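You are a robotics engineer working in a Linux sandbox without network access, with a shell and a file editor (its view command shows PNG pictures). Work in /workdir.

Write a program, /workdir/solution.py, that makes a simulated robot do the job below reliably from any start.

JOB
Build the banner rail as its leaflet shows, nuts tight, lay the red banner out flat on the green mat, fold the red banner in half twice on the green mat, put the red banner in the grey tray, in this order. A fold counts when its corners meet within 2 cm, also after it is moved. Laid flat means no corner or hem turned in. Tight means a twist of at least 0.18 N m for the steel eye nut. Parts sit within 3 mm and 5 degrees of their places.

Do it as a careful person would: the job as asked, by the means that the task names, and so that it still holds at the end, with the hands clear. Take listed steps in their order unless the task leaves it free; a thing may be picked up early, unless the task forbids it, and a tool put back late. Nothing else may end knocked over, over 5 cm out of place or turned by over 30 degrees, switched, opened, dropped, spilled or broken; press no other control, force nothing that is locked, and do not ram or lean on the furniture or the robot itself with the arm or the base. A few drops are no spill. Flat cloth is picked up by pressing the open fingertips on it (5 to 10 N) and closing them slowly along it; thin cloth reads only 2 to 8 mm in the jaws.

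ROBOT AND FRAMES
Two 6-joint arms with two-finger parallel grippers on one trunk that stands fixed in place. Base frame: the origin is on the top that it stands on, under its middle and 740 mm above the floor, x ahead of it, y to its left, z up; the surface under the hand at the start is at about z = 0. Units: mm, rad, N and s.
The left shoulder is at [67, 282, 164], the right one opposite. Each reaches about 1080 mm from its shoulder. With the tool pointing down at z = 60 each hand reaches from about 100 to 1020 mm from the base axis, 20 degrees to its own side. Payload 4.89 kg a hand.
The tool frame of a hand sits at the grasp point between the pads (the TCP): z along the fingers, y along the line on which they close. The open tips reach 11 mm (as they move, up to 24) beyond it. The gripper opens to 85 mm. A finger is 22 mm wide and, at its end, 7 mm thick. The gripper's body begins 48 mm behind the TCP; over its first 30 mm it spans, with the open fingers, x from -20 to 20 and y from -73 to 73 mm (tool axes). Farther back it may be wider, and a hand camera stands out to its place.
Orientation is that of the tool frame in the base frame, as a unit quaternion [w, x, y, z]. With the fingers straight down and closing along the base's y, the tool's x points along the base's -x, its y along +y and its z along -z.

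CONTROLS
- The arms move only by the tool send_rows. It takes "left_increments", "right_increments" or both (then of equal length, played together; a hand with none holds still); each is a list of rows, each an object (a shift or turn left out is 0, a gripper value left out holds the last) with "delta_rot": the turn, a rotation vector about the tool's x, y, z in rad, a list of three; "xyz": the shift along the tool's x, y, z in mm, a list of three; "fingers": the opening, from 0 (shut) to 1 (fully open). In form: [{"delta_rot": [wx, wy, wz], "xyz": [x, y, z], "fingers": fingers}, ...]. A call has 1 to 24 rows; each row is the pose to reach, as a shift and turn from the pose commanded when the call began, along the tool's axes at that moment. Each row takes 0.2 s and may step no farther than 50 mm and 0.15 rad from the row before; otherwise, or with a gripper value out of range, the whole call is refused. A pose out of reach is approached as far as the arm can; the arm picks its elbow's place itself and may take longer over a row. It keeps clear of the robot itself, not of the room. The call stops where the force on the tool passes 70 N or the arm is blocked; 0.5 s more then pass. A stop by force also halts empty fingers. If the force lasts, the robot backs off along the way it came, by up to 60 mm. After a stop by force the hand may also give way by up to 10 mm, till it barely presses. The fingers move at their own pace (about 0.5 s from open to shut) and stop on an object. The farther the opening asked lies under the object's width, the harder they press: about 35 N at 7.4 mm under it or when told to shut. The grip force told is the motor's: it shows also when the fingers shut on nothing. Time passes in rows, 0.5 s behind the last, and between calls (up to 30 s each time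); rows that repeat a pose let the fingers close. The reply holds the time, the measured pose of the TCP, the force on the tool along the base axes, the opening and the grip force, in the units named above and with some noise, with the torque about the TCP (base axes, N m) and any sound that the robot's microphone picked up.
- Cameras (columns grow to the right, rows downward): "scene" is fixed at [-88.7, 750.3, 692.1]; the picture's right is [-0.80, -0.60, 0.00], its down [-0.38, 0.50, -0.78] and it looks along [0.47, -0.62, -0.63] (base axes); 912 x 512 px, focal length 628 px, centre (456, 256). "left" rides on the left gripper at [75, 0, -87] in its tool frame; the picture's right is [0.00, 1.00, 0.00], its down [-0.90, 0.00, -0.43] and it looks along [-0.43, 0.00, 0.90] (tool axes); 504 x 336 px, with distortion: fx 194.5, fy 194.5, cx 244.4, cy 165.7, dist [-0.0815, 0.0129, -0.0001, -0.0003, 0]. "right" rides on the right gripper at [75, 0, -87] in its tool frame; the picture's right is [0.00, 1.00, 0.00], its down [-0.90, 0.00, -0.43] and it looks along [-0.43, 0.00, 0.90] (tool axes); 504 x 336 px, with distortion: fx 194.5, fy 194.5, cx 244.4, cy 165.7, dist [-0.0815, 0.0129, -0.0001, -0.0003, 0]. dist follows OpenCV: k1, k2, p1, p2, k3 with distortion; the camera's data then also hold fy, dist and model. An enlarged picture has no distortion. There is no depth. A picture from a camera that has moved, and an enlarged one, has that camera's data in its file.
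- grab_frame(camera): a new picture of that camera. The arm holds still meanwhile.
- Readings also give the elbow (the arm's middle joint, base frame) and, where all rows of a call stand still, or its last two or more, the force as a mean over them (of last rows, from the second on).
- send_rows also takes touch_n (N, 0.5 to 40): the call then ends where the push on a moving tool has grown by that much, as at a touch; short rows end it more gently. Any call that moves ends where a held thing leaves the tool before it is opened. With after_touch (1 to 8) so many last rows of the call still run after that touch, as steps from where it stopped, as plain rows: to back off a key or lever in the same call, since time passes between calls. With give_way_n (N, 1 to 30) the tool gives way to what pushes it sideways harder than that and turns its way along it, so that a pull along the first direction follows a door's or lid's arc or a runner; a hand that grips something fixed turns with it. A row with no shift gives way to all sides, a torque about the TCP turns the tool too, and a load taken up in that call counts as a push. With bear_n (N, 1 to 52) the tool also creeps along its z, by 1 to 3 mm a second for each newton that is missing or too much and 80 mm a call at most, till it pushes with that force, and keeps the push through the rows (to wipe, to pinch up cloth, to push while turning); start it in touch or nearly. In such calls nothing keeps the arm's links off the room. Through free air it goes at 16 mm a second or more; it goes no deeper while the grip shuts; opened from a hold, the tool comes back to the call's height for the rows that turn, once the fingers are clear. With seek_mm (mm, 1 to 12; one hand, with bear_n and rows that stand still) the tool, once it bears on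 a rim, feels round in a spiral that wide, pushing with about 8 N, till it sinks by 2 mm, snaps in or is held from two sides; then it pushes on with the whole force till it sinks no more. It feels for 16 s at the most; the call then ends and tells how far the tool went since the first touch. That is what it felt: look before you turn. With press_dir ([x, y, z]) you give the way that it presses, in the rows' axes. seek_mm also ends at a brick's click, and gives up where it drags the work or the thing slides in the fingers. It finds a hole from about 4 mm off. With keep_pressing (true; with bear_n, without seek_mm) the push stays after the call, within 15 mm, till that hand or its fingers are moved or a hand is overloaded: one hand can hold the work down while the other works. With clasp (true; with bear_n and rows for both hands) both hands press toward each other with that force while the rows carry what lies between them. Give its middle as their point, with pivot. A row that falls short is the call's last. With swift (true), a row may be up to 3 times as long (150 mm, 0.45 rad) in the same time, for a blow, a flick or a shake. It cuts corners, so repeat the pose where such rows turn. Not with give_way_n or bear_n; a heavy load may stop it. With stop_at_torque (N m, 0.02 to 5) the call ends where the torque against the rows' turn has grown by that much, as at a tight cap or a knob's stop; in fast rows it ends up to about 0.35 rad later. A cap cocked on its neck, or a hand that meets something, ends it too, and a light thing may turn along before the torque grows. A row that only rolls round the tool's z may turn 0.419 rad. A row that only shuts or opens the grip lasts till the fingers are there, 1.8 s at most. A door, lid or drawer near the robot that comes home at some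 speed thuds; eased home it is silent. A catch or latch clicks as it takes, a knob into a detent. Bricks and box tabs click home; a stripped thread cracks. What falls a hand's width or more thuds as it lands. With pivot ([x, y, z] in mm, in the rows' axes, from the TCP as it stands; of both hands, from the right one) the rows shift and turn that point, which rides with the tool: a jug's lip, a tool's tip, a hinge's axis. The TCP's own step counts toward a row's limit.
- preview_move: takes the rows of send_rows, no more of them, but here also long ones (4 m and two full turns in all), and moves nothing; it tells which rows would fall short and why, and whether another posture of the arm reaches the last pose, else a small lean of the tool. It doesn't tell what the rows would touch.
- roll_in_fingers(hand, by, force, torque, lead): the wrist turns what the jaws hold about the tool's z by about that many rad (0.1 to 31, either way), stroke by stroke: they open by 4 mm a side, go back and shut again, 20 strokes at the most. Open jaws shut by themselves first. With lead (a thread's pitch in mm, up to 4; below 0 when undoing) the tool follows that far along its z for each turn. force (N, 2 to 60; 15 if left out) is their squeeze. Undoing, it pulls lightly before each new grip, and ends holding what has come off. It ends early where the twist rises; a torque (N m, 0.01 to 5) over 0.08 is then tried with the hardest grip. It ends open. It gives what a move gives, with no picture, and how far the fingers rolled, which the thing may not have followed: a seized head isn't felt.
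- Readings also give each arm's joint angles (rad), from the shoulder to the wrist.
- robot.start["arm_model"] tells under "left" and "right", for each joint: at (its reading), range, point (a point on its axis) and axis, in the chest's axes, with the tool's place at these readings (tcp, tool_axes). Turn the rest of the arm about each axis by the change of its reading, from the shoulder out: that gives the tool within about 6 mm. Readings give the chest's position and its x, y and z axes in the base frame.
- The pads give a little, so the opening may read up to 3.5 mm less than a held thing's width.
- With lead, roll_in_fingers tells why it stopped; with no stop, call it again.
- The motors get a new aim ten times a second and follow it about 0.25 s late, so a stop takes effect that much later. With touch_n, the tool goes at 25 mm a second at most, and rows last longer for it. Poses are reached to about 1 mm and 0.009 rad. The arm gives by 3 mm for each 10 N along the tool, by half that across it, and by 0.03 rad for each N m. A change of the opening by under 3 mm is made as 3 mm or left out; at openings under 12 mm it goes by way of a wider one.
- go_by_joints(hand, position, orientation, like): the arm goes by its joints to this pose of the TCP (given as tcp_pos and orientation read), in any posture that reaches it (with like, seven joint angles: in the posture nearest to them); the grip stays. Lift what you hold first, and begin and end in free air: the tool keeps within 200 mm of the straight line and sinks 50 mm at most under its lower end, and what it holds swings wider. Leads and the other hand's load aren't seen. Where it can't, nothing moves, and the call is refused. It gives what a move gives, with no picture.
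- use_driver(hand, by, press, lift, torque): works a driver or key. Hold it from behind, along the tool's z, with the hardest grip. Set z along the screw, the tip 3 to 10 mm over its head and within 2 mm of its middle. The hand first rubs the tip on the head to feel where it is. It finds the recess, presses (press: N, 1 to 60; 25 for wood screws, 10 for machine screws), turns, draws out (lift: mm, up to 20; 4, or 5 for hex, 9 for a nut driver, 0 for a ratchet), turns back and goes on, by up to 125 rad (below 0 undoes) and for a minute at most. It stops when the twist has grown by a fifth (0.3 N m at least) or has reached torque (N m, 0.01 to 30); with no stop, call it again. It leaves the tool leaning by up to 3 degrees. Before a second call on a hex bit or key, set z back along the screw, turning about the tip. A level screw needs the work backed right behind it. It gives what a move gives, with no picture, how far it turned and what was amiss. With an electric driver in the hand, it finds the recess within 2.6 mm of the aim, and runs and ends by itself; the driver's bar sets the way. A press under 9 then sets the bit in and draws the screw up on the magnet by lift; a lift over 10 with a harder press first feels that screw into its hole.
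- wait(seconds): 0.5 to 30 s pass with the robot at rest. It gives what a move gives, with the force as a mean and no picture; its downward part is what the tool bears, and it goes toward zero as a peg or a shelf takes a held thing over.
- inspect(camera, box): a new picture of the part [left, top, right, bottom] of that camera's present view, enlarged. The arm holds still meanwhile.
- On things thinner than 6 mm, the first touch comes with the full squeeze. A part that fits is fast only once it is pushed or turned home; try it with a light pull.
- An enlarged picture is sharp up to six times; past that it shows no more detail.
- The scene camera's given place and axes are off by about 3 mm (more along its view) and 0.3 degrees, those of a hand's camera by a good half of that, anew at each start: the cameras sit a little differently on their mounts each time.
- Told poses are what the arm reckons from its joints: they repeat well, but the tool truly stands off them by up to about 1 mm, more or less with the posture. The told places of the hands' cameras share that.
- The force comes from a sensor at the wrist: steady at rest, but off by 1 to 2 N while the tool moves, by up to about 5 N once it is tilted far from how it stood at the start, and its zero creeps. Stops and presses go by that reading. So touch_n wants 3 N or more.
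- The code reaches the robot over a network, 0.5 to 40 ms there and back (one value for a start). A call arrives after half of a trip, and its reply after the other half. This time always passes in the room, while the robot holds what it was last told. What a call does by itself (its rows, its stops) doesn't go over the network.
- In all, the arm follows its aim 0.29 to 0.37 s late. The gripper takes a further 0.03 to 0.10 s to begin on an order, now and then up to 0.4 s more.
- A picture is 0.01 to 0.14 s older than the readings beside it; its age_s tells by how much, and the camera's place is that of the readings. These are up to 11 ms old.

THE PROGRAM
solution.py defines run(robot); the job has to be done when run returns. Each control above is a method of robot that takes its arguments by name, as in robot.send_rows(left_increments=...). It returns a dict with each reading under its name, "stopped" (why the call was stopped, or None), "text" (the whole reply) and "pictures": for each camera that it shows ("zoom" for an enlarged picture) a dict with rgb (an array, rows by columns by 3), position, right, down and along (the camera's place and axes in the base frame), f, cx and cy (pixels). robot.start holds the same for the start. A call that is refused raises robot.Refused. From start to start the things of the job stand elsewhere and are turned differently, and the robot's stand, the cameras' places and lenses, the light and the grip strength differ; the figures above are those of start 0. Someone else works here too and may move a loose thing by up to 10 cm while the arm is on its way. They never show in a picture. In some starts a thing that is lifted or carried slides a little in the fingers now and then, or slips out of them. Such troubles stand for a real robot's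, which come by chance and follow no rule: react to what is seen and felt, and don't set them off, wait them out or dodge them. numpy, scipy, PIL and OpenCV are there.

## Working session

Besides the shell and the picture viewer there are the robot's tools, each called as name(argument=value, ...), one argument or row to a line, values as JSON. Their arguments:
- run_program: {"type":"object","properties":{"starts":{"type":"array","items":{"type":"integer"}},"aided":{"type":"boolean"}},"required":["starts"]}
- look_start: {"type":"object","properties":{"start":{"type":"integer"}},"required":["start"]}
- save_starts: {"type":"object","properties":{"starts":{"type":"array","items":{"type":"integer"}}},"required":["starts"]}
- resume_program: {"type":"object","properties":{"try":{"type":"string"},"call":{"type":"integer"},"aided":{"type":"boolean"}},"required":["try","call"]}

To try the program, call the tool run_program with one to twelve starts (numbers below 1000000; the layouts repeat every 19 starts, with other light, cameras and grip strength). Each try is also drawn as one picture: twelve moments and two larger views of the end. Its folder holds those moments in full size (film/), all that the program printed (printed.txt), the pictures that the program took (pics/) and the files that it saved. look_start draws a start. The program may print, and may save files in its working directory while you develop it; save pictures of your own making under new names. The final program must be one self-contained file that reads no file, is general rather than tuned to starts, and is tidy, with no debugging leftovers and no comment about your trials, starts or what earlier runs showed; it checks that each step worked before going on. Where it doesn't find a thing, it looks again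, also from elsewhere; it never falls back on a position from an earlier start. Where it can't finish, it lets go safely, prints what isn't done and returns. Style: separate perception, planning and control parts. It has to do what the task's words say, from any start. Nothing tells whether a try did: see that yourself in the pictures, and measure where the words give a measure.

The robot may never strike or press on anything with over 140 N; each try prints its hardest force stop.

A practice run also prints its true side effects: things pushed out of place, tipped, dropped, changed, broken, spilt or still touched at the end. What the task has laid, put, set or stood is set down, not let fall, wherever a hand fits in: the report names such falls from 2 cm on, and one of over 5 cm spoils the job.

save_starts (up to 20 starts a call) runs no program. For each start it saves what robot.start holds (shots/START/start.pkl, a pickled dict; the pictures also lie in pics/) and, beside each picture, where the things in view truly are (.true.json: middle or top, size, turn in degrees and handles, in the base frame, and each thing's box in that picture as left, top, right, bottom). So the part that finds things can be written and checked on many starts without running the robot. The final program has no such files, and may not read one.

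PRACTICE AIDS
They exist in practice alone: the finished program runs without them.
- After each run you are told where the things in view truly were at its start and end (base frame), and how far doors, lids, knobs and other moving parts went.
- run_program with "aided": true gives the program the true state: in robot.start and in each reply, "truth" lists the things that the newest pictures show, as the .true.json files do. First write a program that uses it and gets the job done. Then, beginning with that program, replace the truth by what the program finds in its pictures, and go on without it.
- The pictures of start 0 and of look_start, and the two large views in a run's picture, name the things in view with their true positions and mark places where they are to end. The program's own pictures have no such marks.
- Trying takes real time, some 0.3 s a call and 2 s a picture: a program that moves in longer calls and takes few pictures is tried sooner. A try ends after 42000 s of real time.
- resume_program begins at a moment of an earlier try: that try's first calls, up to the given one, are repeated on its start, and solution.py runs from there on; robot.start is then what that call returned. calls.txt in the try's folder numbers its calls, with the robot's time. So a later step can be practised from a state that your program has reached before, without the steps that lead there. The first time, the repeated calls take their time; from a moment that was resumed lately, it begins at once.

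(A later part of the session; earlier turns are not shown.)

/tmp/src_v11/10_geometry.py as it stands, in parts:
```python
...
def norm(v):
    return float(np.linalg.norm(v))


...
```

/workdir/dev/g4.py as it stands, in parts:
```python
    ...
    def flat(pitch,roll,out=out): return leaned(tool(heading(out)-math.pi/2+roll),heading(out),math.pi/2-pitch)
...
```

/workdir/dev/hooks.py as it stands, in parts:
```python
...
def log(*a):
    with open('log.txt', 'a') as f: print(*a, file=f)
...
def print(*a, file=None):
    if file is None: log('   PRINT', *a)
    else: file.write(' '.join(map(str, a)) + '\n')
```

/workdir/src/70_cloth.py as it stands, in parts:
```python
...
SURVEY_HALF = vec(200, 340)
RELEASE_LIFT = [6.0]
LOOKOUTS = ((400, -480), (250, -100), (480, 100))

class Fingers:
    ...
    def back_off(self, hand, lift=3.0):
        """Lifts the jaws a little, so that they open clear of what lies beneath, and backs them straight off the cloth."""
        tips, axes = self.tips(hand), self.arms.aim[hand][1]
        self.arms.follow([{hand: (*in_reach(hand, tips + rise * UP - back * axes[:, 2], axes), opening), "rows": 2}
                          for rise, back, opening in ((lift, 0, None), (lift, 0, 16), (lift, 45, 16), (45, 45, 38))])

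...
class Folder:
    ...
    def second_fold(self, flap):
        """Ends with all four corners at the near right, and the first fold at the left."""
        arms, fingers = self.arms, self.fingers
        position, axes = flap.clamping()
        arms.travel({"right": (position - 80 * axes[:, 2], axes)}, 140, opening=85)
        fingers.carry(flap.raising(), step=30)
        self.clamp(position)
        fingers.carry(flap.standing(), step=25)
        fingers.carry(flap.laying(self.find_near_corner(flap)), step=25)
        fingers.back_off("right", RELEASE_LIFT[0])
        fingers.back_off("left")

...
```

```bash
cd /workdir && cat src/30_banner.py; cat dev/sp.py
```

```text
# ======================================================================================
# Perception: the banner
# ======================================================================================

BANNER_SIZE, BANNER_TOP = vec(434, 275), 4.5
OUTLINE_STEP = 2.0
EAR_GAP, RAISED_GAP, LARGEST_JUT = 8.5, 10.0, 14.5
BORDER_INSET, PRINT_WARMTH = 17.0, 0.6
# Stretches of the outline (from, to, allowed miss) in which a straight edge is sought beside a tip.
EDGE_FITS = ((8, 80, 2.6), (26, 90, 2.2), (8, 80, 4.0), (8, 54, 2.2), (6, 34, 2.0))
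BLUNT_FITS = ((26, 90, 2.6), (44, 108, 2.6))

# An edge that leaves a tip: its direction, its normal into the cloth, how far it runs straight,
# and whether the border printed on the banner's front runs beside it.
Leg = namedtuple("Leg", "along normal length bordered")
# A place where the outline juts out. If it has two straight legs, xy is where they meet and gap how far
# the cloth stays from there. The first leg lies clockwise of the second; front tells which face is up.
Tip = namedtuple("Tip", "xy angle inward legs gap front")


def redness(rgb):
    logs = np.log(rgb.astype(np.float32) + 4)
    return logs[..., 0] - logs[..., 1]


def fit_line(points):
    """A point on the best line, its direction from the first point to the last, and the worst miss."""
    middle = points.mean(0)
    along = np.linalg.svd(points - middle, full_matrices=False)[2][0]
    along = along * np.sign(along @ (points[-1] - points[0]))
    return middle, along, float(np.abs((points - middle) @ across(along)).max())


def meet(a, u, b, v):
    return a + u * ((b - a) @ across(v)) / (u @ across(v))


class Cloth:
    """The banner seen from above: its mask in a plan and its outline, counterclockwise."""

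    def __init__(self, plan, mask):
        self.plan, self.mask, self.redness = plan, mask, redness(plan.rgb)
        green = plan.seen & (plan.colours()[0] < -0.4)
        self.front_redness = (np.median(self.redness[green]) if green.sum() > 100 else -0.4) + 1.41
        self.area, self.centre = mask.sum() * plan.pitch ** 2, plan.xy[mask].mean(0)
        self.cut_off = bool((morph(mask, cv2.MORPH_DILATE, 2) & ~np.pad(plan.seen[1:-1, 1:-1], 1)).any())
        self.depths = (ndimage.distance_transform_edt(mask) - ndimage.distance_transform_edt(~mask)) * plan.pitch
        ring = max(cv2.findContours(mask.astype(np.uint8), cv2.RETR_EXTERNAL, cv2.CHAIN_APPROX_NONE)[0], key=len)
        ring = ndimage.gaussian_filter1d(plan.point(ring[::-1, 0]), 1.0, axis=0, mode="wrap")
        lengths = np.r_[0, np.cumsum(np.linalg.norm(np.diff(ring, axis=0), axis=1))]
        marks = np.arange(0, lengths[-1], OUTLINE_STEP)
        self.outline = np.stack([np.interp(marks, lengths, ring[:, k]) for k in (0, 1)], 1)

    def depth(self, points):
        """How far the points lie within the outline; below 0 outside."""
        return self.sample(self.depths, np.atleast_2d(points))

    def stretch(self, index, start, end):
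        """The outline from start to end millimetres on from a point of it."""
        steps = np.arange(start, end + np.sign(end - start), np.sign(end - start) * OUTLINE_STEP) / OUTLINE_STEP
        return self.outline[(index + steps.astype(int)) % len(self.outline)]

    def sample(self, image, points):
        return ndimage.map_coordinates(image, np.moveaxis(self.plan.pixel(points), -1, 0)[::-1], order=1, mode="nearest")

    def printed(self, region):
        """The points of the cloth, within a region of its plan, at which it shows the pale print of its front."""
        region = region & (self.depths > 6)
        plain = np.percentile(self.redness[region], 60) if region.any() else 0.0
        return self.plan.xy[region & (self.redness < plain - 0.4)]

    def straight_run(self, index, way, fits):
        """A point on the straight edge that leaves a point of the outline, its direction and its length."""
        for start, end, slack in fits:
            point, along, miss = fit_line(self.stretch(index, way * start, way * end))
            if miss < slack:
                return point, along, end
        return point, along, 0

    def leg(self, xy, along, normal, length):
        steps = np.arange(26, np.clip(length, 34, 64), 3.0)[:, None, None]
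        insets = (BORDER_INSET + np.arange(-5, 6, 1.0))[None, :, None]
        paleness = -self.sample(self.redness, xy + along * steps + normal * insets)
        beside = -self.sample(self.redness, xy + along * steps[:, 0] + normal * 7)
        return Leg(along, normal, length, bool(np.mean(paleness.max(1) - beside > 0.3) > 0.7))

    def tip_at(self, index):
        xy, gap = self.outline[index], 0.0
        close, beyond = ([self.straight_run(index, way, fits) for way in (1, -1)] for fits in (EDGE_FITS, BLUNT_FITS))
        for runs, skew, farthest in ((close, 0.3, 32), ((close[0], beyond[1]), 0.25, 45), ((beyond[0], close[1]), 0.25, 45),
                                     (close, 0.6, 32)):
            (a, u, length_u), (b, v, length_v) = runs
            angle = (heading(v) - heading(u)) % (2 * math.pi)
            if min(length_u, length_v) > 0 and abs(angle - math.pi / 2) < skew and norm(meet(a, u, b, v) - xy) < farthest:
                xy = meet(a, u, b, v)
                gap = self.distance_to(xy)
                break
        near = self.mask & (np.linalg.norm(self.plan.xy - xy, axis=-1) < 60 + gap)
        legs = (self.leg(xy, u, across(u), length_u), self.leg(xy, v, -across(v), length_v))
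        front = np.percentile(self.redness[near & (self.depths > 1)], 65) > self.front_redness
        return Tip(xy, angle, unit(self.plan.xy[near].mean(0) - xy), legs, gap, bool(front or all(leg.bordered for leg in legs)))

    def tip_near(self, corner):
        return self.tip_at(np.linalg.norm(self.outline - corner - 20 * unit(corner - self.centre), axis=1).argmin())

    def tips(self):
        back, ahead = (np.roll(self.outline, shift, 0) - self.outline for shift in (13, -13))
        angles = (np.arctan2(back[:, 1], back[:, 0]) - np.arctan2(ahead[:, 1], ahead[:, 0])) % (2 * math.pi)
        sharpest = (angles == ndimage.minimum_filter1d(angles, 33, mode="wrap")) & (angles < 2.6)
        tips = []
        for tip in sorted(map(self.tip_at, np.flatnonzero(sharpest)), key=cornerness, reverse=True):
            if all(norm(tip.xy - better.xy) > 15 for better in tips):
                tips.append(tip)
        return tips

    def distance_to(self, xy):
        return float(np.linalg.norm(self.outline - xy, axis=1).min())

    def handedness(self, tip):
        """1 if a long hem seems to leave a tip as its second leg, -1 if as its first, else 0."""
        steps = np.arange(50, 470, 10.0)
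        first, second = (10 * np.cumprod(self.depth(tip.xy + 12 * leg.normal + steps[:, None] * leg.along) > -0.06 * steps).sum()
                         for leg in tip.legs)
        return int(np.sign(second - first)) if max(first, second) > 280 else 0


def cornerness(tip):
    """How surely a tip is one of the banner's own corners, lying open: above 2 it can be trusted."""
    shorter, longer = sorted(leg.length for leg in tip.legs)
    borders = sum(leg.bordered for leg in tip.legs)
    score = 1.0 + min(shorter, 60) / 40 - (longer < 54) - tip.gap / 25 - max(0.0, abs(tip.angle - math.pi / 2) - 0.12) / 0.2
    return max(score, -1.0) + ((-2.0, -1.0, 2.0)[borders] if tip.front or borders else 0.0)


def find_cloth(view, ground, centre, half, pitch=1.5, z=BANNER_TOP):
    """The banner within half of centre, or None. On the ground (mat or tray) its pale print is told from what is bare."""
    plan = Plan(view, centre, half, z, pitch)
    red = plan.seen & (plan.colours()[0] > 0.3)
    warm, near = warmth(cv2.GaussianBlur(plan.rgb, (0, 0), 0.7)), morph(red, cv2.MORPH_DILATE, 30 / pitch)
    within = plan.seen & (ground.outside(plan.xy) < -4)
    bare = warm[within & ~morph(red, cv2.MORPH_DILATE, 8 / pitch)]
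    pale = within & near & (warm > (np.percentile(bare, 30) + PRINT_WARMTH) / 2) if bare.size else red
    mask = morph(red, cv2.MORPH_CLOSE, 4 / pitch) | pale
    mask = largest(ndimage.binary_fill_holes(morph(mask, cv2.MORPH_OPEN, 1)))
    return Cloth(plan, mask) if mask.sum() * pitch ** 2 > 600 else None


class Sheet:
    """Four straight edges fitted to a cloth: corners far left, near left, near right and far right.

    Side k ends at corner k. A corner's gap is the cloth missing there, a side's dent how much it wavers.
    """

    def __init__(self, cloth, mat):
        box = box_round(cloth.plan, cloth.mask)
        frame = Box(box.xy, mat.angle + wrap(box.angle - mat.angle, math.pi / 2), (0, 0))
        local, self.cloth, self.dents, lines = frame.local(cloth.outline), cloth, [], []
        half = np.ptp(local, axis=0) / 2
        for axis, sign in ((1, -1), (0, 1), (1, 1), (0, -1)):
            along, out = local[:, 1 - axis], sign * local[:, axis]
            edge = (out > 0.3 * half[axis]) & (np.abs(along) < max(half[1 - axis] - 32, 0.5 * half[1 - axis]))
            points = cloth.outline[edge if edge.sum() > 5 else out > 0].astype(np.float32)
            dx, dy, x, y = cv2.fitLine(points, cv2.DIST_HUBER, 2.0, 0.01, 0.01).ravel()
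            lines.append((vec(x, y), vec(dx, dy)))
            self.dents.append(float(np.ptp((points - (x, y)) @ vec(-dy, dx))))
        self.corners = np.array([meet(*lines[k], *lines[(k + 1) % 4]) for k in range(4)])
        self.tips = [cloth.tip_near(corner) for corner in self.corners]
        self.gaps = [min(cloth.distance_to(corner), tip.gap or math.inf) for corner, tip in zip(self.corners, self.tips)]
        self.front = len(cloth.printed(cloth.mask)) > 0.08 * cloth.mask.sum()
        self.sides = np.linalg.norm(np.roll(self.corners, 1, 0) - self.corners, axis=1)
        self.skew = abs(norm(self.corners[0] - self.corners[2]) - norm(self.corners[1] - self.corners[3]))

    def matches(self, size, slack, gap, dent):
        """Whether it is a rectangle of this size (far side first), within these limits."""
        return (np.abs(self.sides - np.tile(size, 2)).max() < slack and self.skew < 2 * slack
                and max(self.gaps) < gap and max(self.dents) < dent)

    def lies_on(self, box, margin=4.0):
        return box.outside(self.corners).max() < margin

    def is_open(self):
        """Whether it lies open with its front up, which is how it folds best and how its print shows the top layer."""
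        return self.front and self.matches(BANNER_SIZE, 42, 48, 38)

    def is_flat(self):
        return self.front and self.matches(BANNER_SIZE, 9, EAR_GAP, 9.5)

    def has_even_hems(self):
        """Whether the right side is as long, as straight and as sharp at its corners as a single short hem."""
        return abs(self.sides[3] - BANNER_SIZE[1]) < 13 and max(self.gaps[2:]) < 12 and self.dents[3] < 14

    def juts(self, index):
        """How far lower layers stand out past the two hems of the top layer, whose corner its printed border gives."""
        cloth, corner = self.cloth, self.corners[index]
        hems = np.array([unit(self.corners[k] - corner) for k in (index - 1, index - 3)])
        border = cloth.printed(np.linalg.norm(cloth.plan.xy - corner, axis=-1) < 90)
        if len(border) < 30:
            return np.full(2, math.inf)
        top = border[np.argsort(border @ hems.sum(0))[:3]].mean(0) - (BORDER_INSET - 1) * hems.sum(0)
        ring = (cloth.outline - top) @ hems.T
        ring = ring[np.abs(ring).max(1) < 40]
        return -vec(*(ring[np.abs(ring[:, 1 - k] - 18) < 10, k].min(initial=40) for k in (0, 1)))

    def is_quartered(self, index):
        """Whether it is folded in four, with straight hems that meet at this corner; its folds may bulge."""
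        if not self.matches(BANNER_SIZE / 2 + (2, 0), 32, 30, 40):
            return False
        juts = self.juts(index)
        return (max(self.dents[index], self.dents[index + 1]) < 16 and self.gaps[index] < 12
                and juts.min() > -3 and norm(np.maximum(juts, 0)) < LARGEST_JUT)


# ======================================================================================
# Perception: the tray
# ======================================================================================

TRAY_SIZE, TRAY_RIM, TRAY_FLOOR = vec(322, 222), 36.0, 4.0


def beside(mat):
    """Where the search for the tray begins."""
    return Box(mat.point(-430), mat.angle - math.pi / 2, TRAY_SIZE)


def find_tray(view, guess, half):
    """The tray within half of a guessed one, or None; what the picture leaves open stays as guessed."""
    plan = Plan(view, guess.xy, half + 220, TRAY_RIM, 4.0)
    hues, grey, light = plan.colours()
    plain = np.abs(hues) < 0.25
    known = view.shows(view.project(np.dstack([plan.xy, np.full(hues.shape, TRAY_RIM)])), past_fingers=True)
    darkest = max(-0.15, np.percentile(np.where(plain & known, light, -1.0)[known], 90) - 0.75) if known.any() else 0.0
    tray = plain & (grey > np.where(light > 0.4, 0.35, 0.6)) & (light > darkest)
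    ground = (hues < -0.4) | (plain & (grey < 0.35) & (light > -0.6))
    evidence = (known * (1.0 * tray - ground)).astype(np.float32)
    cut = np.ceil(np.ones(2) * half / plan.pitch).astype(int)
    best = (-math.inf,)
    for turned in np.arange(-0.7, 0.71, 0.035):
        box = Box(guess.xy, guess.angle + turned, TRAY_SIZE)
        edges = [at_height(box.point(*(TRAY_SIZE / 2 - inset) * (i, j)), z)
                 for i in (-1, 1) for j in (-1, 1) for inset, z in ((0, TRAY_RIM), (6, 0.0))]
        pattern = cv2.fillConvexPoly(np.zeros(hues.shape, np.float32), cv2.convexHull(plan.cast(edges)), 1)
        scores = cv2.matchTemplate(evidence, pattern[cut[1]:-cut[1], cut[0]:-cut[0]], cv2.TM_CCORR)
        shifts = (np.stack(np.meshgrid(*map(np.arange, scores.shape[::-1])), -1) - cut) * plan.pitch
        scores = scores - 1.5 * np.linalg.norm(shifts, axis=-1) - 150 * abs(turned)
        best = max(best, (scores.max(), turned, *((peak(scores) - cut) * plan.pitch)))
    found = Box(guess.xy + best[2:], guess.angle + best[1], TRAY_SIZE)
    within = evidence[found.outside(plan.xy) < 0]
    return found if (within > 0).sum() > 0.2 * within.size and (within < 0).sum() < 0.06 * within.size else None
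import re,glob,sys,numpy as np
def C(l): return np.array([[float(x) for x in m.split(',')] for m in re.findall(r'\(([-\d.,]+)\)',l)[:4]])
def order(c):
    return c
def S(c): return max(np.linalg.norm(a-b) for a in c for b in c)
for run in sys.argv[1:]:
  for f in sorted(glob.glob('/workdir/runs/%s_start*/log.txt'%run)):
    L=open(f).read().split('\n'); flat=None; last=None; mat=None
    for i,l in enumerate(L):
        if 'C survey' in l: last=C(l)
        if l.strip()=='= FLAT': flat=last
        if l.strip()=='= STOW': mat=last
        if 'C tray' in l and flat is not None:
            # own corner index for the sheet's corners 0 far-left,1 near-left,2 near-right,3 far-right
            m=flat[:,:2].mean(0); idx=[int(np.argmax((flat[:,:2]-m)@d)) for d in ((1,1),(-1,1),(-1,-1),(1,-1))]
            t=C(l)[idx]; a=mat[idx]
            sh=[x for x in L[i:i+4] if '= sheet' in x]
            fmt=lambda c:' '.join('%d:(%3.0f,%3.0f,%2.0f)'%(k,*(c[k,:2]-c[:,:2].mean(0)),c[k,2]) for k in (1,2,3,0))
            print(f.split('/')[-2].replace('start',''),'z0 %2.0f'%flat[:,2].max(),'mat S%2.0f'%S(a),fmt(a),'| tray S%2.0f'%S(t),fmt(t))
```

```bash
cd /workdir && cat src/45_pinches.py
```

```text
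# ======================================================================================
# Planning: where to pinch the banner and how to bring it down
# ======================================================================================

TIP_REACH = finger_reach(0)
NEAREST_REACH = 195.0
SIDE = {"left": 1.0, "right": -1.0}


class Pinch:
    """Where open jaws are set on the cloth; inward runs from the outer finger to the inner one.

    As the jaws close, the hand moves inward by drift times half the opening: with 1 the inner finger
    stays put. The cloth that is to be pulled taut leaves the jaws at the angle slant from inward.
    """

    def __init__(self, hand, spot, inward, yaw, axes, opening, drift):
        self.hand, self.spot, self.inward, self.yaw, self.axes = hand, np.asarray(spot, float), inward, yaw, axes
        self.opening, self.drift, self.slant = opening, drift, 0.0

    def pull_along(self, way):
        self.slant = wrap(heading(way) - heading(self.inward))

    def turn_to_partner(self, mat):
        """Turns so that the pull runs along the mat toward the other hand; returns the angle turned by."""
        change = wrap(ahead_of(mat) - self.slant) - self.yaw
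        self.yaw, self.inward = self.yaw + change, direction(heading(self.inward) + change)
        return change


def on_mat(mat, ahead, left):
    return mat.point(left, -ahead)


def ahead_of(mat):
    return mat.angle - math.pi / 2


def by_tips(tips, axes):
    """The pose at which the shut fingertips are at this point."""
    return tips - TIP_REACH * axes[:, 2], axes


def in_reach(hand, tips, axes):
    """A pose in the air; near its own base the hand has to lean away from it."""
    away = heading(tips[:2] - ARM_BASE[hand])
    for lean in np.arange(0, 0.9, 0.02):
        pose = by_tips(tips, leaned(axes, away, lean))
        if norm((pose[0] - WRIST_TO_TCP * pose[1][:, 2])[:2] - ARM_BASE[hand]) > 278:
            break
    return pose


def aloft(hand, tips, yaw):
    return in_reach(hand, tips, tool(yaw))


def hovering(touch, gap):
    """The pose and opening with which the fingertips stand this far above the mat, on their way to a spot."""
    back = finger_reach(touch.opening) + (gap + 11 * abs(touch.axes[2, 0])) / -touch.axes[2, 2]
    return at_height(touch.spot, MAT_TOP) - back * touch.axes[:, 2], touch.axes, touch.opening


def stance(hand, spots, yaw, opening, scene, lean=0.0):
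    """Axes with which both fingertips can stand on each spot, leaning as little off lean as can be; or None."""
    for change in (0, 0.12, -0.12, 0.24, -0.24, 0.36, -0.36, 0.48, -0.48, 0.6, -0.6):
        poses = [by_tips(at_height(spot, MAT_TOP), tool(yaw, lean + change)) for spot in spots]
        if all(reach_margin(hand, *pose) > 4 and norm(pose[0][:2] - ARM_BASE[hand]) > NEAREST_REACH
               and scene.hand_room(*pose, opening) > 8 and abs(wrist_roll(hand, *pose)) < 2.9 for pose in poses):
            return poses[0][1]
    return None


def pinch_at(hand, spot, inward, scene, opening=44.0, drift=1.0):
    """A pinch whose inner finger is the one that normally faces the other hand, or None if out of reach."""
    for way in heading(inward) + vec(0, 0.13, -0.13, 0.26, -0.26):
        yaw = way + SIDE[hand] * math.pi / 2
        axes = stance(hand, [spot, spot + direction(way) * drift * opening / 2], yaw, opening, scene)
        if axes is not None:
            facing = arm_heading(hand, at_height(spot, 0), axes)
            return Pinch(hand, spot, direction(way), facing + wrap(yaw - facing), axes, opening, drift)
    return None


def leg_pinch(hand, cloth, tip, legs, scene, further=0.0):
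    """A pinch that closes along a hem beside a tip, on the first of these legs that is in reach."""
    for leg in legs:
        spot = tip.xy + leg.along * (40 + further + np.clip(1.4 * tip.gap - 20, 0, 25)) + leg.normal * 10
        depth = np.mean(cloth.depth([spot + leg.along * step for step in (-10, 0, 26)]))
        pinch = pinch_at(hand, spot + leg.normal * np.clip(10 - depth, -6, 8), leg.along, scene)
        if pinch:
            return pinch
    return None


def corner_pinches(cloth, scene, bunch=None):
    """Pinches for the right hand, each with the face that it holds; the likeliest right-handed corner of the front first.

    Tips near the bunch, a place where a pinch took several layers, come last.
    """
    options = []
    for tip in cloth.tips():
        pinch = leg_pinch("right", cloth, tip, [leg for leg in tip.legs[::-1] if leg.length > 0], scene)
        if pinch:
            pinch.pull_along(tip.inward)
            jut = min(norm(tip.xy - cloth.centre), 170)
            bunched = bunch is not None and norm(pinch.spot - bunch) < 100
            merit = cornerness(tip) + jut / 25 + 2 * cloth.handedness(tip) + 3 * tip.front - 10 * bunched
            options.append((merit, pinch, tip.front))
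    return [option[1:] for option in sorted(options, key=lambda option: -option[0])]


def heap_pinch(hand, cloth, scene):
    """A wide pinch as near to the middle of the cloth as is in reach, or None."""
    depths = np.where(cloth.mask, cloth.depths, 0)
    while depths.max() > 8:
        spot = cloth.plan.xy[np.unravel_index(depths.argmax(), depths.shape)]
        for angle in (1.6, 0.8, 2.4, 0.0, 3.1):
            pinch = pinch_at(hand, spot, direction(angle), scene, 70.0, 0.0)
            if pinch:
                return pinch
        depths[np.linalg.norm(cloth.plan.xy - spot, axis=-1) < 35] = 0
    return None


def leg_toward(tip, point, agreement):
    """The straight edge of a tip that runs toward a point, or None."""
    leg = max(tip.legs, key=lambda leg: leg.along @ (point - tip.xy))
    return leg if leg.length >= 54 and leg.along @ unit(point - tip.xy) > agreement else None


def long_hems(cloth, mat):
    """Pairs of corners, left and right and front up, with a long hem between them, and the side it lies on (1: far)."""
    corners, hems = [tip for tip in cloth.tips() if tip.front and cornerness(tip) > 0.8], []
    for a in corners:
        for b in corners:
            span = b.xy - a.xy
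            if -span @ mat.basis[0] > 0.6 * norm(span) and -40 < norm(span) - BANNER_SIZE[0] < 25:
                legs = leg_toward(a, b.xy, 0.93), leg_toward(b, a.xy, 0.93)
                if all(legs) and legs[0].normal @ legs[1].normal > 0:
                    hems.append((a, b, -np.sign(legs[0].normal @ across(span))))
    return hems


def descent(depth, run):
    """How far on and how high the fingertips go to draw out cloth that hangs by depth, its hem trailing at once."""
    return [(0.0, depth + 14), (18.0, depth - 4), (50.0, depth - 24), (run - 22, 28.0)]


# ======================================================================================
# Planning: the two folds
# ======================================================================================

FOLD_OPENING, FOLD_INSET = 50.0, 10.0
FOLD_SPARE = 3.5  # left over in the upper layer, which the second fold draws back
HALF_HANG = 200.0  # from the fingertips down to the hems, with the banner held by its middle
FOLD_RUN = 310.0
# How far on, how high and how tilted the hands go. The hems touch down gently, so that one slips under the other.
FOLD_DESCENT = ((0, HALF_HANG + 12, 0.35), (50, HALF_HANG - 1, 0.35), (95, HALF_HANG - 19, 0.35),
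                (FOLD_RUN - 22, 28, 0.6), (FOLD_RUN, 12, 0.6))


def fold_pinches(sheet, scene):
    """Pinches at both ends of the line that halves the long sides, closing across it; None if out of reach."""
    far, near = (sheet.corners[0] + sheet.corners[3]) / 2, (sheet.corners[1] + sheet.corners[2]) / 2
    pinches, ahead = [], unit(far - near)
    for hand, spot in zip(HANDS, (far - FOLD_INSET * ahead + FOLD_SPARE * across(ahead), near + FOLD_INSET * ahead)):
        axes = stance(hand, [spot], heading(ahead), FOLD_OPENING, scene, 0.1 * SIDE[hand])
        if axes is None:
            return None
        pinches.append(Pinch(hand, spot, across(ahead), heading(ahead), axes, FOLD_OPENING, 0.0))
    return pinches


def fold_course(mat):
    """Where the hanging banner's middle starts and ends: clear of the right arm's base, and between the arms."""
    for left in np.arange(np.clip(mat.local(vec(mat.xy[0], 20))[0], 30, 200), 205, 5):
        start, end = on_mat(mat, 20, left - FOLD_RUN), on_mat(mat, 20, left)
        if norm(start - BANNER_SIZE[1] / 2 * direction(ahead_of(mat)) - ARM_BASE["right"]) > 180:
            break
    return start, end


def no_flatter_than(axes, lean):
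    """The axes, raised until the hand leans by no more than this."""
    return leaned(axes, heading(axes[:2, 2]), max(0.0, math.acos(np.clip(-axes[2, 2], -1, 1)) - lean))


class Flap:
    """The far half of the halved banner, whose end of the first fold the left hand still holds.

    It turns about a hinge through the banner's middle. With the hinge aslant, through the loose corners, its
    edge slopes up for the right hand to clamp. Places are given along that edge from the corners, and inward.
    """

    CLAMPED = (57.0, 25.0)
    OVERLAP = (-4.5, 8.0)  # makes up for what the top layer loses by going round the others
    EAR_RISE, BULGE = 3.0, 15.0

    def __init__(self, far, near, held):
        self.origin, self.half = at_height(far, BANNER_TOP), norm(near - far) / 2
        self.inward = at_height(unit(near - far), 0)
        self.along = np.cross(self.inward, UP)
        self.places = {"left": vec(self.along @ (held - self.origin), self.inward @ (held - self.origin)),
                       "right": vec(*self.CLAMPED)}

    def turned(self, slant, angle):
        return turn(-angle * (math.cos(slant) * self.along + math.sin(slant) * self.inward))

    def point(self, place, slant, angle):
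        middle = self.half * (self.along + self.inward)
        return self.origin + middle + self.turned(slant, angle) @ (place[0] * self.along + place[1] * self.inward - middle)

    def left(self, slant, angle, rise, lean, slack=0.0):
        axes = no_flatter_than(self.turned(slant, angle) @ np.column_stack([self.inward, -UP, -self.along]), lean)
        return in_reach("left", self.point(self.places["left"] - (slack, 0), slant, angle) + rise * UP, axes)

    def right(self, slant, angle, rise, bulge=0.0):
        axes = self.turned(slant, min(angle, 0.55 * angle + 0.7, 2.27)) @ np.column_stack([-self.along, UP, self.inward])
        return in_reach("right", self.point(self.places["right"], slant, angle) + rise * UP - bulge * axes[:, 1], axes)

    def raising(self):
        """Stages in which the left hand stands the corner up."""
        return [{"left": self.left(math.pi / 4, angle, self.EAR_RISE, lean)} for angle, lean in ((0.5, 0.7), (1.05, 0.8), (math.pi / 2, 0.8))]

    def clamping(self):
        return self.right(math.pi / 4, math.pi / 2, self.EAR_RISE, self.BULGE)

    def standing(self):
        """Stages in which both hands stand the whole half up."""
        return [{"left": self.left(slant, math.pi / 2, rise, lean, 6), "right": self.right(slant, math.pi / 2, rise, 12 * slant)}
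                for slant, rise, lean in ((0.52, 6, 0.95), (0.26, 4, 1.0), (0, 4, 1.0))]

    def near_corner(self):
        return (self.origin + 2 * self.half * self.inward)[:2]

    def laying(self, corner):
        """Stages in which both hands lay the half over onto the near corner; on the way down it may sag."""
        drift = at_height(corner - self.near_corner(), 0) + self.OVERLAP[0] * self.along + self.OVERLAP[1] * self.inward
        stages = []
        for angle, rise, lean, share in ((1.96, -4, 0.95, 0.3), (2.36, -12, 0.85, 0.6), (2.75, -8, 0.7, 0.9), (math.pi, 9, 0.6, 1)):
            left, right = self.left(0, angle, rise + 4 * (angle > 3), lean, 6 - 4 * (angle > 3)), self.right(0, angle, rise)
            stages.append({"left": (left[0] + 0.6 * share * drift, left[1]), "right": (right[0] + share * drift, right[1])})
        return stages


# ======================================================================================
# Planning: taking the folded banner
# ======================================================================================

class Packet:
    """The quartered banner. Places are given along its right side from the four corners, and inward.

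    The left jaws push the second fold up. The right hand's lower finger goes in beneath it, runs back
    under all four layers like a paper knife, and clamps them at the corners.
    """

    LEAN, SLANT, OPENING = 0.85, 0.95, 44.0
    CLAMPED, PINNED = (24.0, 23.0), (77.0, 92.0)
    HANG = 200.0

    def __init__(self, sheet):
        self.origin, side = sheet.corners[2], sheet.corners[3] - sheet.corners[2]
        self.length, self.along, self.inward = norm(side), unit(side), across(unit(side))

    def point(self, along, inward):
        return self.origin + along * self.along + inward * self.inward

    def arching(self, opening):
        """The left jaws astride the second fold; the finger on the cloth stays put and bears the load."""
        axes = leaned(tool(heading(self.inward)), heading(self.inward), 0.3)
        return Pinch("left", self.point(self.length - self.PINNED[0] + opening / 2, self.PINNED[1]), -self.along,
                     heading(self.inward), leaned(axes, heading(self.along), 1.2 / (opening + 7)), opening, 1.0)

    def knife(self, along, inward, gap=0.8, opening=OPENING):
        """The right hand's pose with the tip of its lower finger a gap above a place."""
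        way = heading(self.along) - self.SLANT
        axes = leaned(tool(way + math.pi / 2), way, self.LEAN)
        tip = at_height(self.point(along, inward), MAT_TOP + 7 * math.sin(self.LEAN) + gap)
        return tip + opening / 2 * axes[:, 1] - finger_reach(opening) * axes[:, 2], axes

    def entering(self):
        """The knife's poses from beyond the fold to the corners."""
        return [self.knife(*place) for place in (
            (self.length + 20, 13), (self.length - 50, 15), (self.length - 85, self.CLAMPED[1]), self.CLAMPED)]

    def clamping(self):
        """Stages in which the jaws close toward the lower finger; the arm, being slower, is sent ahead."""
        openings = (self.OPENING, 34, 24, 14, 0, 0, 0)
        poses = [self.knife(*self.CLAMPED, 0.8, max(opening, 5)) for opening in openings[1:]]
        return [{"right": (position + 4 * axes[:, 1], axes, opening)} for (position, axes), opening in zip(poses, openings)]

    def hanging(self, tips, way, pitch):
        """A stage in which the packet leaves the jaws against a way, sloping down by pitch."""
        down = -at_height(way, 0) * math.cos(pitch) - UP * math.sin(pitch)
        side, cos, sin = at_height(across(way), 0), math.cos(self.SLANT), math.sin(self.SLANT)
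        return {"right": in_reach("right", tips, np.column_stack(
            [-sin * side - cos * down, np.cross(side, down), sin * down - cos * side]))}

    def lifting(self):
        return [self.hanging(at_height(self.point(self.CLAMPED[0] + along, self.CLAMPED[1] + inward), height), -self.inward, pitch)
                for along, inward, height, pitch in ((0, 10, 60, 1.0), (10, 45, 130, 1.25), (25, 105, 200, 1.45), (40, 170, 275, 1.57))]

    def over(self, tray, along, height, pitch):
        return self.hanging(at_height(tray.point(along, -40), height), tray.basis[0], pitch)

    def laying(self, tray):
        """Stages that draw the packet along the tray as it comes down."""
        course = [(0, self.HANG + 55)] * 2 + descent(self.HANG, 215) + [(217, 26)]
        return [self.over(tray, run - 112, height, 1.22) for run, height in course]


# ======================================================================================
# Planning: sliding the open banner over the mat
# ======================================================================================

# Fingertips that press on the cloth at spot and move by shift.
Slide = namedtuple("Slide", "hand spot shift axes opening")


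def slide_between(hands, start, end, scene, opening=30.0):
    """A slide for the first of these hands that reaches both places, or None."""
    for hand in hands:
        for yaw in ahead_of(scene.mat) - SIDE[hand] * vec(0, 1.57, 0.8, -0.8, -1.57):
            axes = stance(hand, [start, end], yaw, opening, scene)
            if axes is not None:
                return Slide(hand, start, end - start, axes, opening)
    return None


def wrists_apart(one, another):
    """Whether two hands that slide together keep clear of each other."""
    return all(norm(at_height(one.spot - another.spot + share * (one.shift - another.shift), 0)
                    - (WRIST_TO_TCP + TIP_REACH) * (one.axes[:, 2] - another.axes[:, 2])) > 195 for share in (0, 1))


def slide_pair(hands, moves, scene, opening=30.0):
    """Slides for two hands, each with its start and end, or None if they cannot be made together."""
    slides = [slide_between([hand], *move, scene, opening) for hand, move in zip(hands, moves)]
    return slides if all(slides) and wrists_apart(*slides) else None


def edge_slides(hands, spot, edge, move_at, scene):
    """Slides at the spot and, on a long edge, at another one further along it; or None."""
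    if norm(edge) < BANNER_SIZE.mean():
        slide = slide_between(hands, *move_at(spot), scene)
        return slide and [slide]
    pairs = (slide_pair(hands, [move_at(spot), move_at(spot + share * edge)], scene) for share in (0.83, 0.75, 0.67, 0.6, 0.53))
    return next(filter(None, pairs), None)


def swung(points, centre, shift, angle):
    return centre + shift + (points - centre) @ turn(UP * angle)[:2, :2].T


def scrape_slides(sheet, index, scene):
    """Slides that take a corner which is turned under out past the mat's edge, and others that bring it back.

    The turned piece drops behind the edge and catches there. Where room is short, the next corner lags behind.
    """
    corner, ear, steps = sheet.corners[index], 1.41 * sheet.gaps[index], np.arange(200, 0, -4.0)
    hands = HANDS if index < 2 else HANDS[::-1]
    for behind, beside, lag in ((index ^ 1, 3 - index, 0), (3 - index, index ^ 1, 0), (index ^ 1, 3 - index, 0.5),
                                (index ^ 1, 3 - index, 1)):
        out, edge = unit(corner - sheet.corners[behind]), sheet.corners[beside] - corner
        past = scene.mat.outside(corner + steps[:, None] * out)
        for step in steps[(past > ear + 8) & (past < ear + 22)]:
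            motion = corner, step * out, -lag * step * (out @ across(edge)) / norm(edge) ** 2
            if scene.ground_room(swung(corner + np.linspace(0, 1, 12)[:, None] * edge, *motion)).min() > -4:
                moves = [edge_slides(hands, corner - out * (ear + 30) + unit(edge) * 40, edge,
                                     lambda spot: (spot, swung(spot, *motion)), scene),
                         edge_slides(hands, sheet.corners[behind] + out * 45 + unit(edge) * 35, edge,
                                     lambda spot: (swung(spot, *motion), spot - 5 * out), scene)]
                if all(moves):
                    return moves
    return None


def placing_slides(sheet, scene):
    """Slides that draw the banner by a long side square onto the mat, or None."""
    left, back = scene.mat.local(sheet.corners.mean(0))
    goals = [on_mat(scene.mat, i * BANNER_SIZE[1] / 2 + np.clip(-back, -8, 8), np.clip(left, 0, 40) + j * BANNER_SIZE[0] / 2)
             for i, j in ((1, 1), (-1, 1), (-1, -1), (1, -1))]
    for insets in sorted(((a, b) for a in range(25, 130, 25) for b in range(25, 130, 25)), key=sum):
        moves = [[corners[k] + (inset + 0.7 * sheet.gaps[k]) * unit(corners[3 - k] - corners[k])
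                  + (25 + 0.7 * sheet.gaps[k]) * unit(corners[k ^ 1] - corners[k]) for corners in (sheet.corners, goals)]
                 for k, inset in zip((0, 3) if back > 0 else (1, 2), insets)]
        slides = slide_pair(HANDS, moves, scene)
        if slides:
            return slides
    return None


def corner_wipes(sheet, scene):
    """For each pair of corners, left and right, the wipes out over their tips that are in reach."""
    pairs = []
    for pair in ((0, 3), (1, 2)):
        wipes = []
        for hand, index in zip(HANDS, pair):
            corner, tip = sheet.corners[index], sheet.tips[index]
            out = unit(unit(corner - sheet.corners[index - 1]) + unit(corner - sheet.corners[index - 3]))
            end = (tip.xy if tip.gap and norm(tip.xy - corner) < 14 else corner) + 4 * out
            shift = out * np.clip(3.2 * sheet.gaps[index], 50, 115)
            axes = stance(hand, [end - shift, end], heading(-out), 0.0, scene)
            if axes is not None:
                wipes.append(Slide(hand, end - shift, shift, axes, 0.0))
        pairs.append(wipes)
    return [wipes for wipes in pairs if wipes]


def stretch_slides(sheet, scene, avoid, margin):
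    """The side to pull, and slides for both hands that draw it out from the opposite one and keep all on the mat."""
    options = []
    for side in range(4):
        a, b, c, d = np.roll(sheet.corners, 1 - side, 0)
        along, (length, depth) = unit(c - d), np.roll(BANNER_SIZE, side)
        out = -across(along)
        for pull in range(6, 140, 12):
            ends = [(c + d) / 2 + out * (pull + depth) + along * way * length / 2 for way in (-1, 1)]
            overhang = scene.mat.outside(ends + [c + out * pull, d + out * pull]).max()
            cost = (abs(norm(c - d) - length) + sheet.dents[side - 2] + 3 * max(0.0, overhang + 6) + 0.1 * pull
                    + 10 * (side % 2) + 15 * (side == avoid))
            moves = []
            for corner, end, way, gap in zip((a, b), ends, (-1, 1), np.roll(sheet.gaps, 1 - side)):
                inset = -(margin + 0.7 * gap) * (way * along + out)
                moves.append((corner + inset, end + inset + 2 * way * along))
            options.append((cost, side, sorted(moves, key=lambda move: -move[0] @ (0.5, 1))))
    for _, side, moves in sorted(options, key=lambda option: option[0])[:20]:
        slides = slide_pair(HANDS, moves, scene, 14.0)
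        if slides:
            return side, slides
    return None, None
```

```bash
cd /workdir && python - <<'EOF'
import re
p='src/70_cloth.py'; s=open(p).read()
s=s.replace("RELEASE_LIFT = [6.0]\n","").replace('fingers.back_off("right", RELEASE_LIFT[0])','fingers.back_off("right", lift=7.0)')
open(p,'w').write(s)
EOF
cat > dev/eh.py <<'EOF'
import re,glob,sys,numpy as np
def C(l): return np.array([[float(x) for x in m.split(',')] for m in re.findall(r'\(([-\d.,]+)\)',l)[:4]])
def T(l): return [np.array([float(x) for x in m.split(',')]) for m in re.findall(r'\(([-\d.,]+)\)',l)]
rows=[]
for run in sys.argv[1:]:
  for f in sorted(glob.glob('/workdir/runs/%s_start*/log.txt'%run)):
    L=open(f).read().split('\n'); flat=None; last=None; lasts=None
    for i,l in enumerate(L):
        if 'C survey' in l: last=C(l)
        if '= sheet' in l and 'STEP' in L[i-1]: lasts=T(l)
        if l.strip()=='= FLAT': flat=last; flats=lasts
        if 'pic' in l and 'find_flap' in l and '= sheet' in L[i+1]:
            m=flat[:,:2].mean(0); idx=[int(np.argmax((flat[:,:2]-m)@d)) for d in ((1,1),(-1,1),(-1,-1),(1,-1))]
            c=C(L[i-1])[idx]; t=T(L[i+1])
            nxt=[x for x in L[i:] if 'STEP survey' in x][:1]
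            P=max(np.linalg.norm((c[3]-c[0])[:2]),np.linalg.norm((c[2]-c[1])[:2]))
            rows.append((t[0][3],flats[0][1],flats[0][3],t[1][2:].max(),t[2][3],P,'uneven' if 'not even' in L[i+2] else '',nxt[0].split()[-1] if nxt else '',f.split('/')[-2]))
for r in sorted(rows): print('side %.0f flat %.0f %.0f diff %3.0f gap %4.1f dent %4.1f P %2.0f %6s %s %s'%(r[0],r[1],r[2],r[0]-(r[1]+r[2])/2,*r[3:]))
EOF
python dev/eh.py 075 076 077 080
```

```text
side 278 flat 275 277 diff   2 gap  2.9 dent  3.0 P  9        0.26/S14 080_start374
side 279 flat 273 277 diff   4 gap  2.6 dent  3.7 P  6        0.27/S12 080_start367
side 279 flat 274 273 diff   5 gap  2.9 dent  2.5 P  5        0.27/S11 077_start354
side 280 flat 276 276 diff   4 gap  1.9 dent  2.2 P 11        0.26/S12 077_start363
side 281 flat 272 274 diff   8 gap  3.3 dent  1.8 P  4        0.27/S13 077_start356
side 281 flat 277 276 diff   4 gap  3.0 dent  2.7 P  4        0.27/S14 077_start361
side 281 flat 275 280 diff   4 gap  2.8 dent  1.5 P  7        0.27/S16 080_start372
side 282 flat 273 276 diff   7 gap  2.5 dent  4.2 P 21         077_start357
side 282 flat 278 277 diff   5 gap  3.5 dent  1.6 P  8        0.27/S15 077_start360
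side 282 flat 280 274 diff   5 gap  5.2 dent  1.5 P  7        0.27/S15 077_start364
side 282 flat 277 268 diff  10 gap  2.8 dent  3.6 P  9         080_start367
side 282 flat 277 273 diff   8 gap  3.5 dent  1.5 P  9        0.27/S13 080_start371
side 283 flat 276 273 diff   9 gap  3.0 dent  1.5 P  7        0.27/S21 077_start358
side 283 flat 275 279 diff   6 gap  2.1 dent  2.3 P  5        0.27/S13 080_start368
side 283 flat 282 275 diff   5 gap  2.3 dent  4.2 P  7        0.27/S15 080_start373
side 283 flat 278 278 diff   6 gap  1.9 dent  2.7 P  5        0.27/S16 080_start373
side 283 flat 278 277 diff   5 gap  3.0 dent  2.7 P  6        0.27/S9 080_start376
side 283 flat 279 277 diff   5 gap  3.0 dent  1.8 P  7        0.28/S14 080_start377
side 284 flat 277 277 diff   7 gap  1.9 dent  0.0 P 10        0.27/S15 077_start359
side 284 flat 279 275 diff   8 gap  3.4 dent  3.0 P  7        0.27/S20 080_start366
side 285 flat 272 275 diff  11 gap 10.3 dent  1.7 P 17        0.27/S35 077_start355
side 285 flat 275 274 diff  10 gap  3.5 dent  2.7 P  6        0.27/S15 077_start365
side 285 flat 279 275 diff   8 gap  3.9 dent  1.4 P  7        0.27/S7 077_start362
side 286 flat 279 272 diff  10 gap  3.7 dent  3.0 P  9        0.27/S12 080_start370
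side 286 flat 276 275 diff  11 gap  5.4 dent  2.9 P 13        0.27/S12 080_start374
side 286 flat 284 281 diff   4 gap  2.5 dent  1.5 P  6        0.28/S16 080_start375
side 287 flat 279 279 diff   8 gap  4.1 dent  1.5 P  9        0.28/S14 080_start369
side 289 flat 278 276 diff  12 gap  3.3 dent  3.5 P  9 uneven 0.53/P9 077_start361
side 290 flat 282 277 diff  11 gap  3.8 dent  3.0 P  8 uneven 0.38/P7 080_start375
side 290 flat 283 280 diff   9 gap  3.7 dent  2.7 P  6 uneven 0.38/P11 080_start375
side 315 flat 274 273 diff  42 gap 34.9 dent  5.8 P 45 uneven 0.53/P43 077_start362
```

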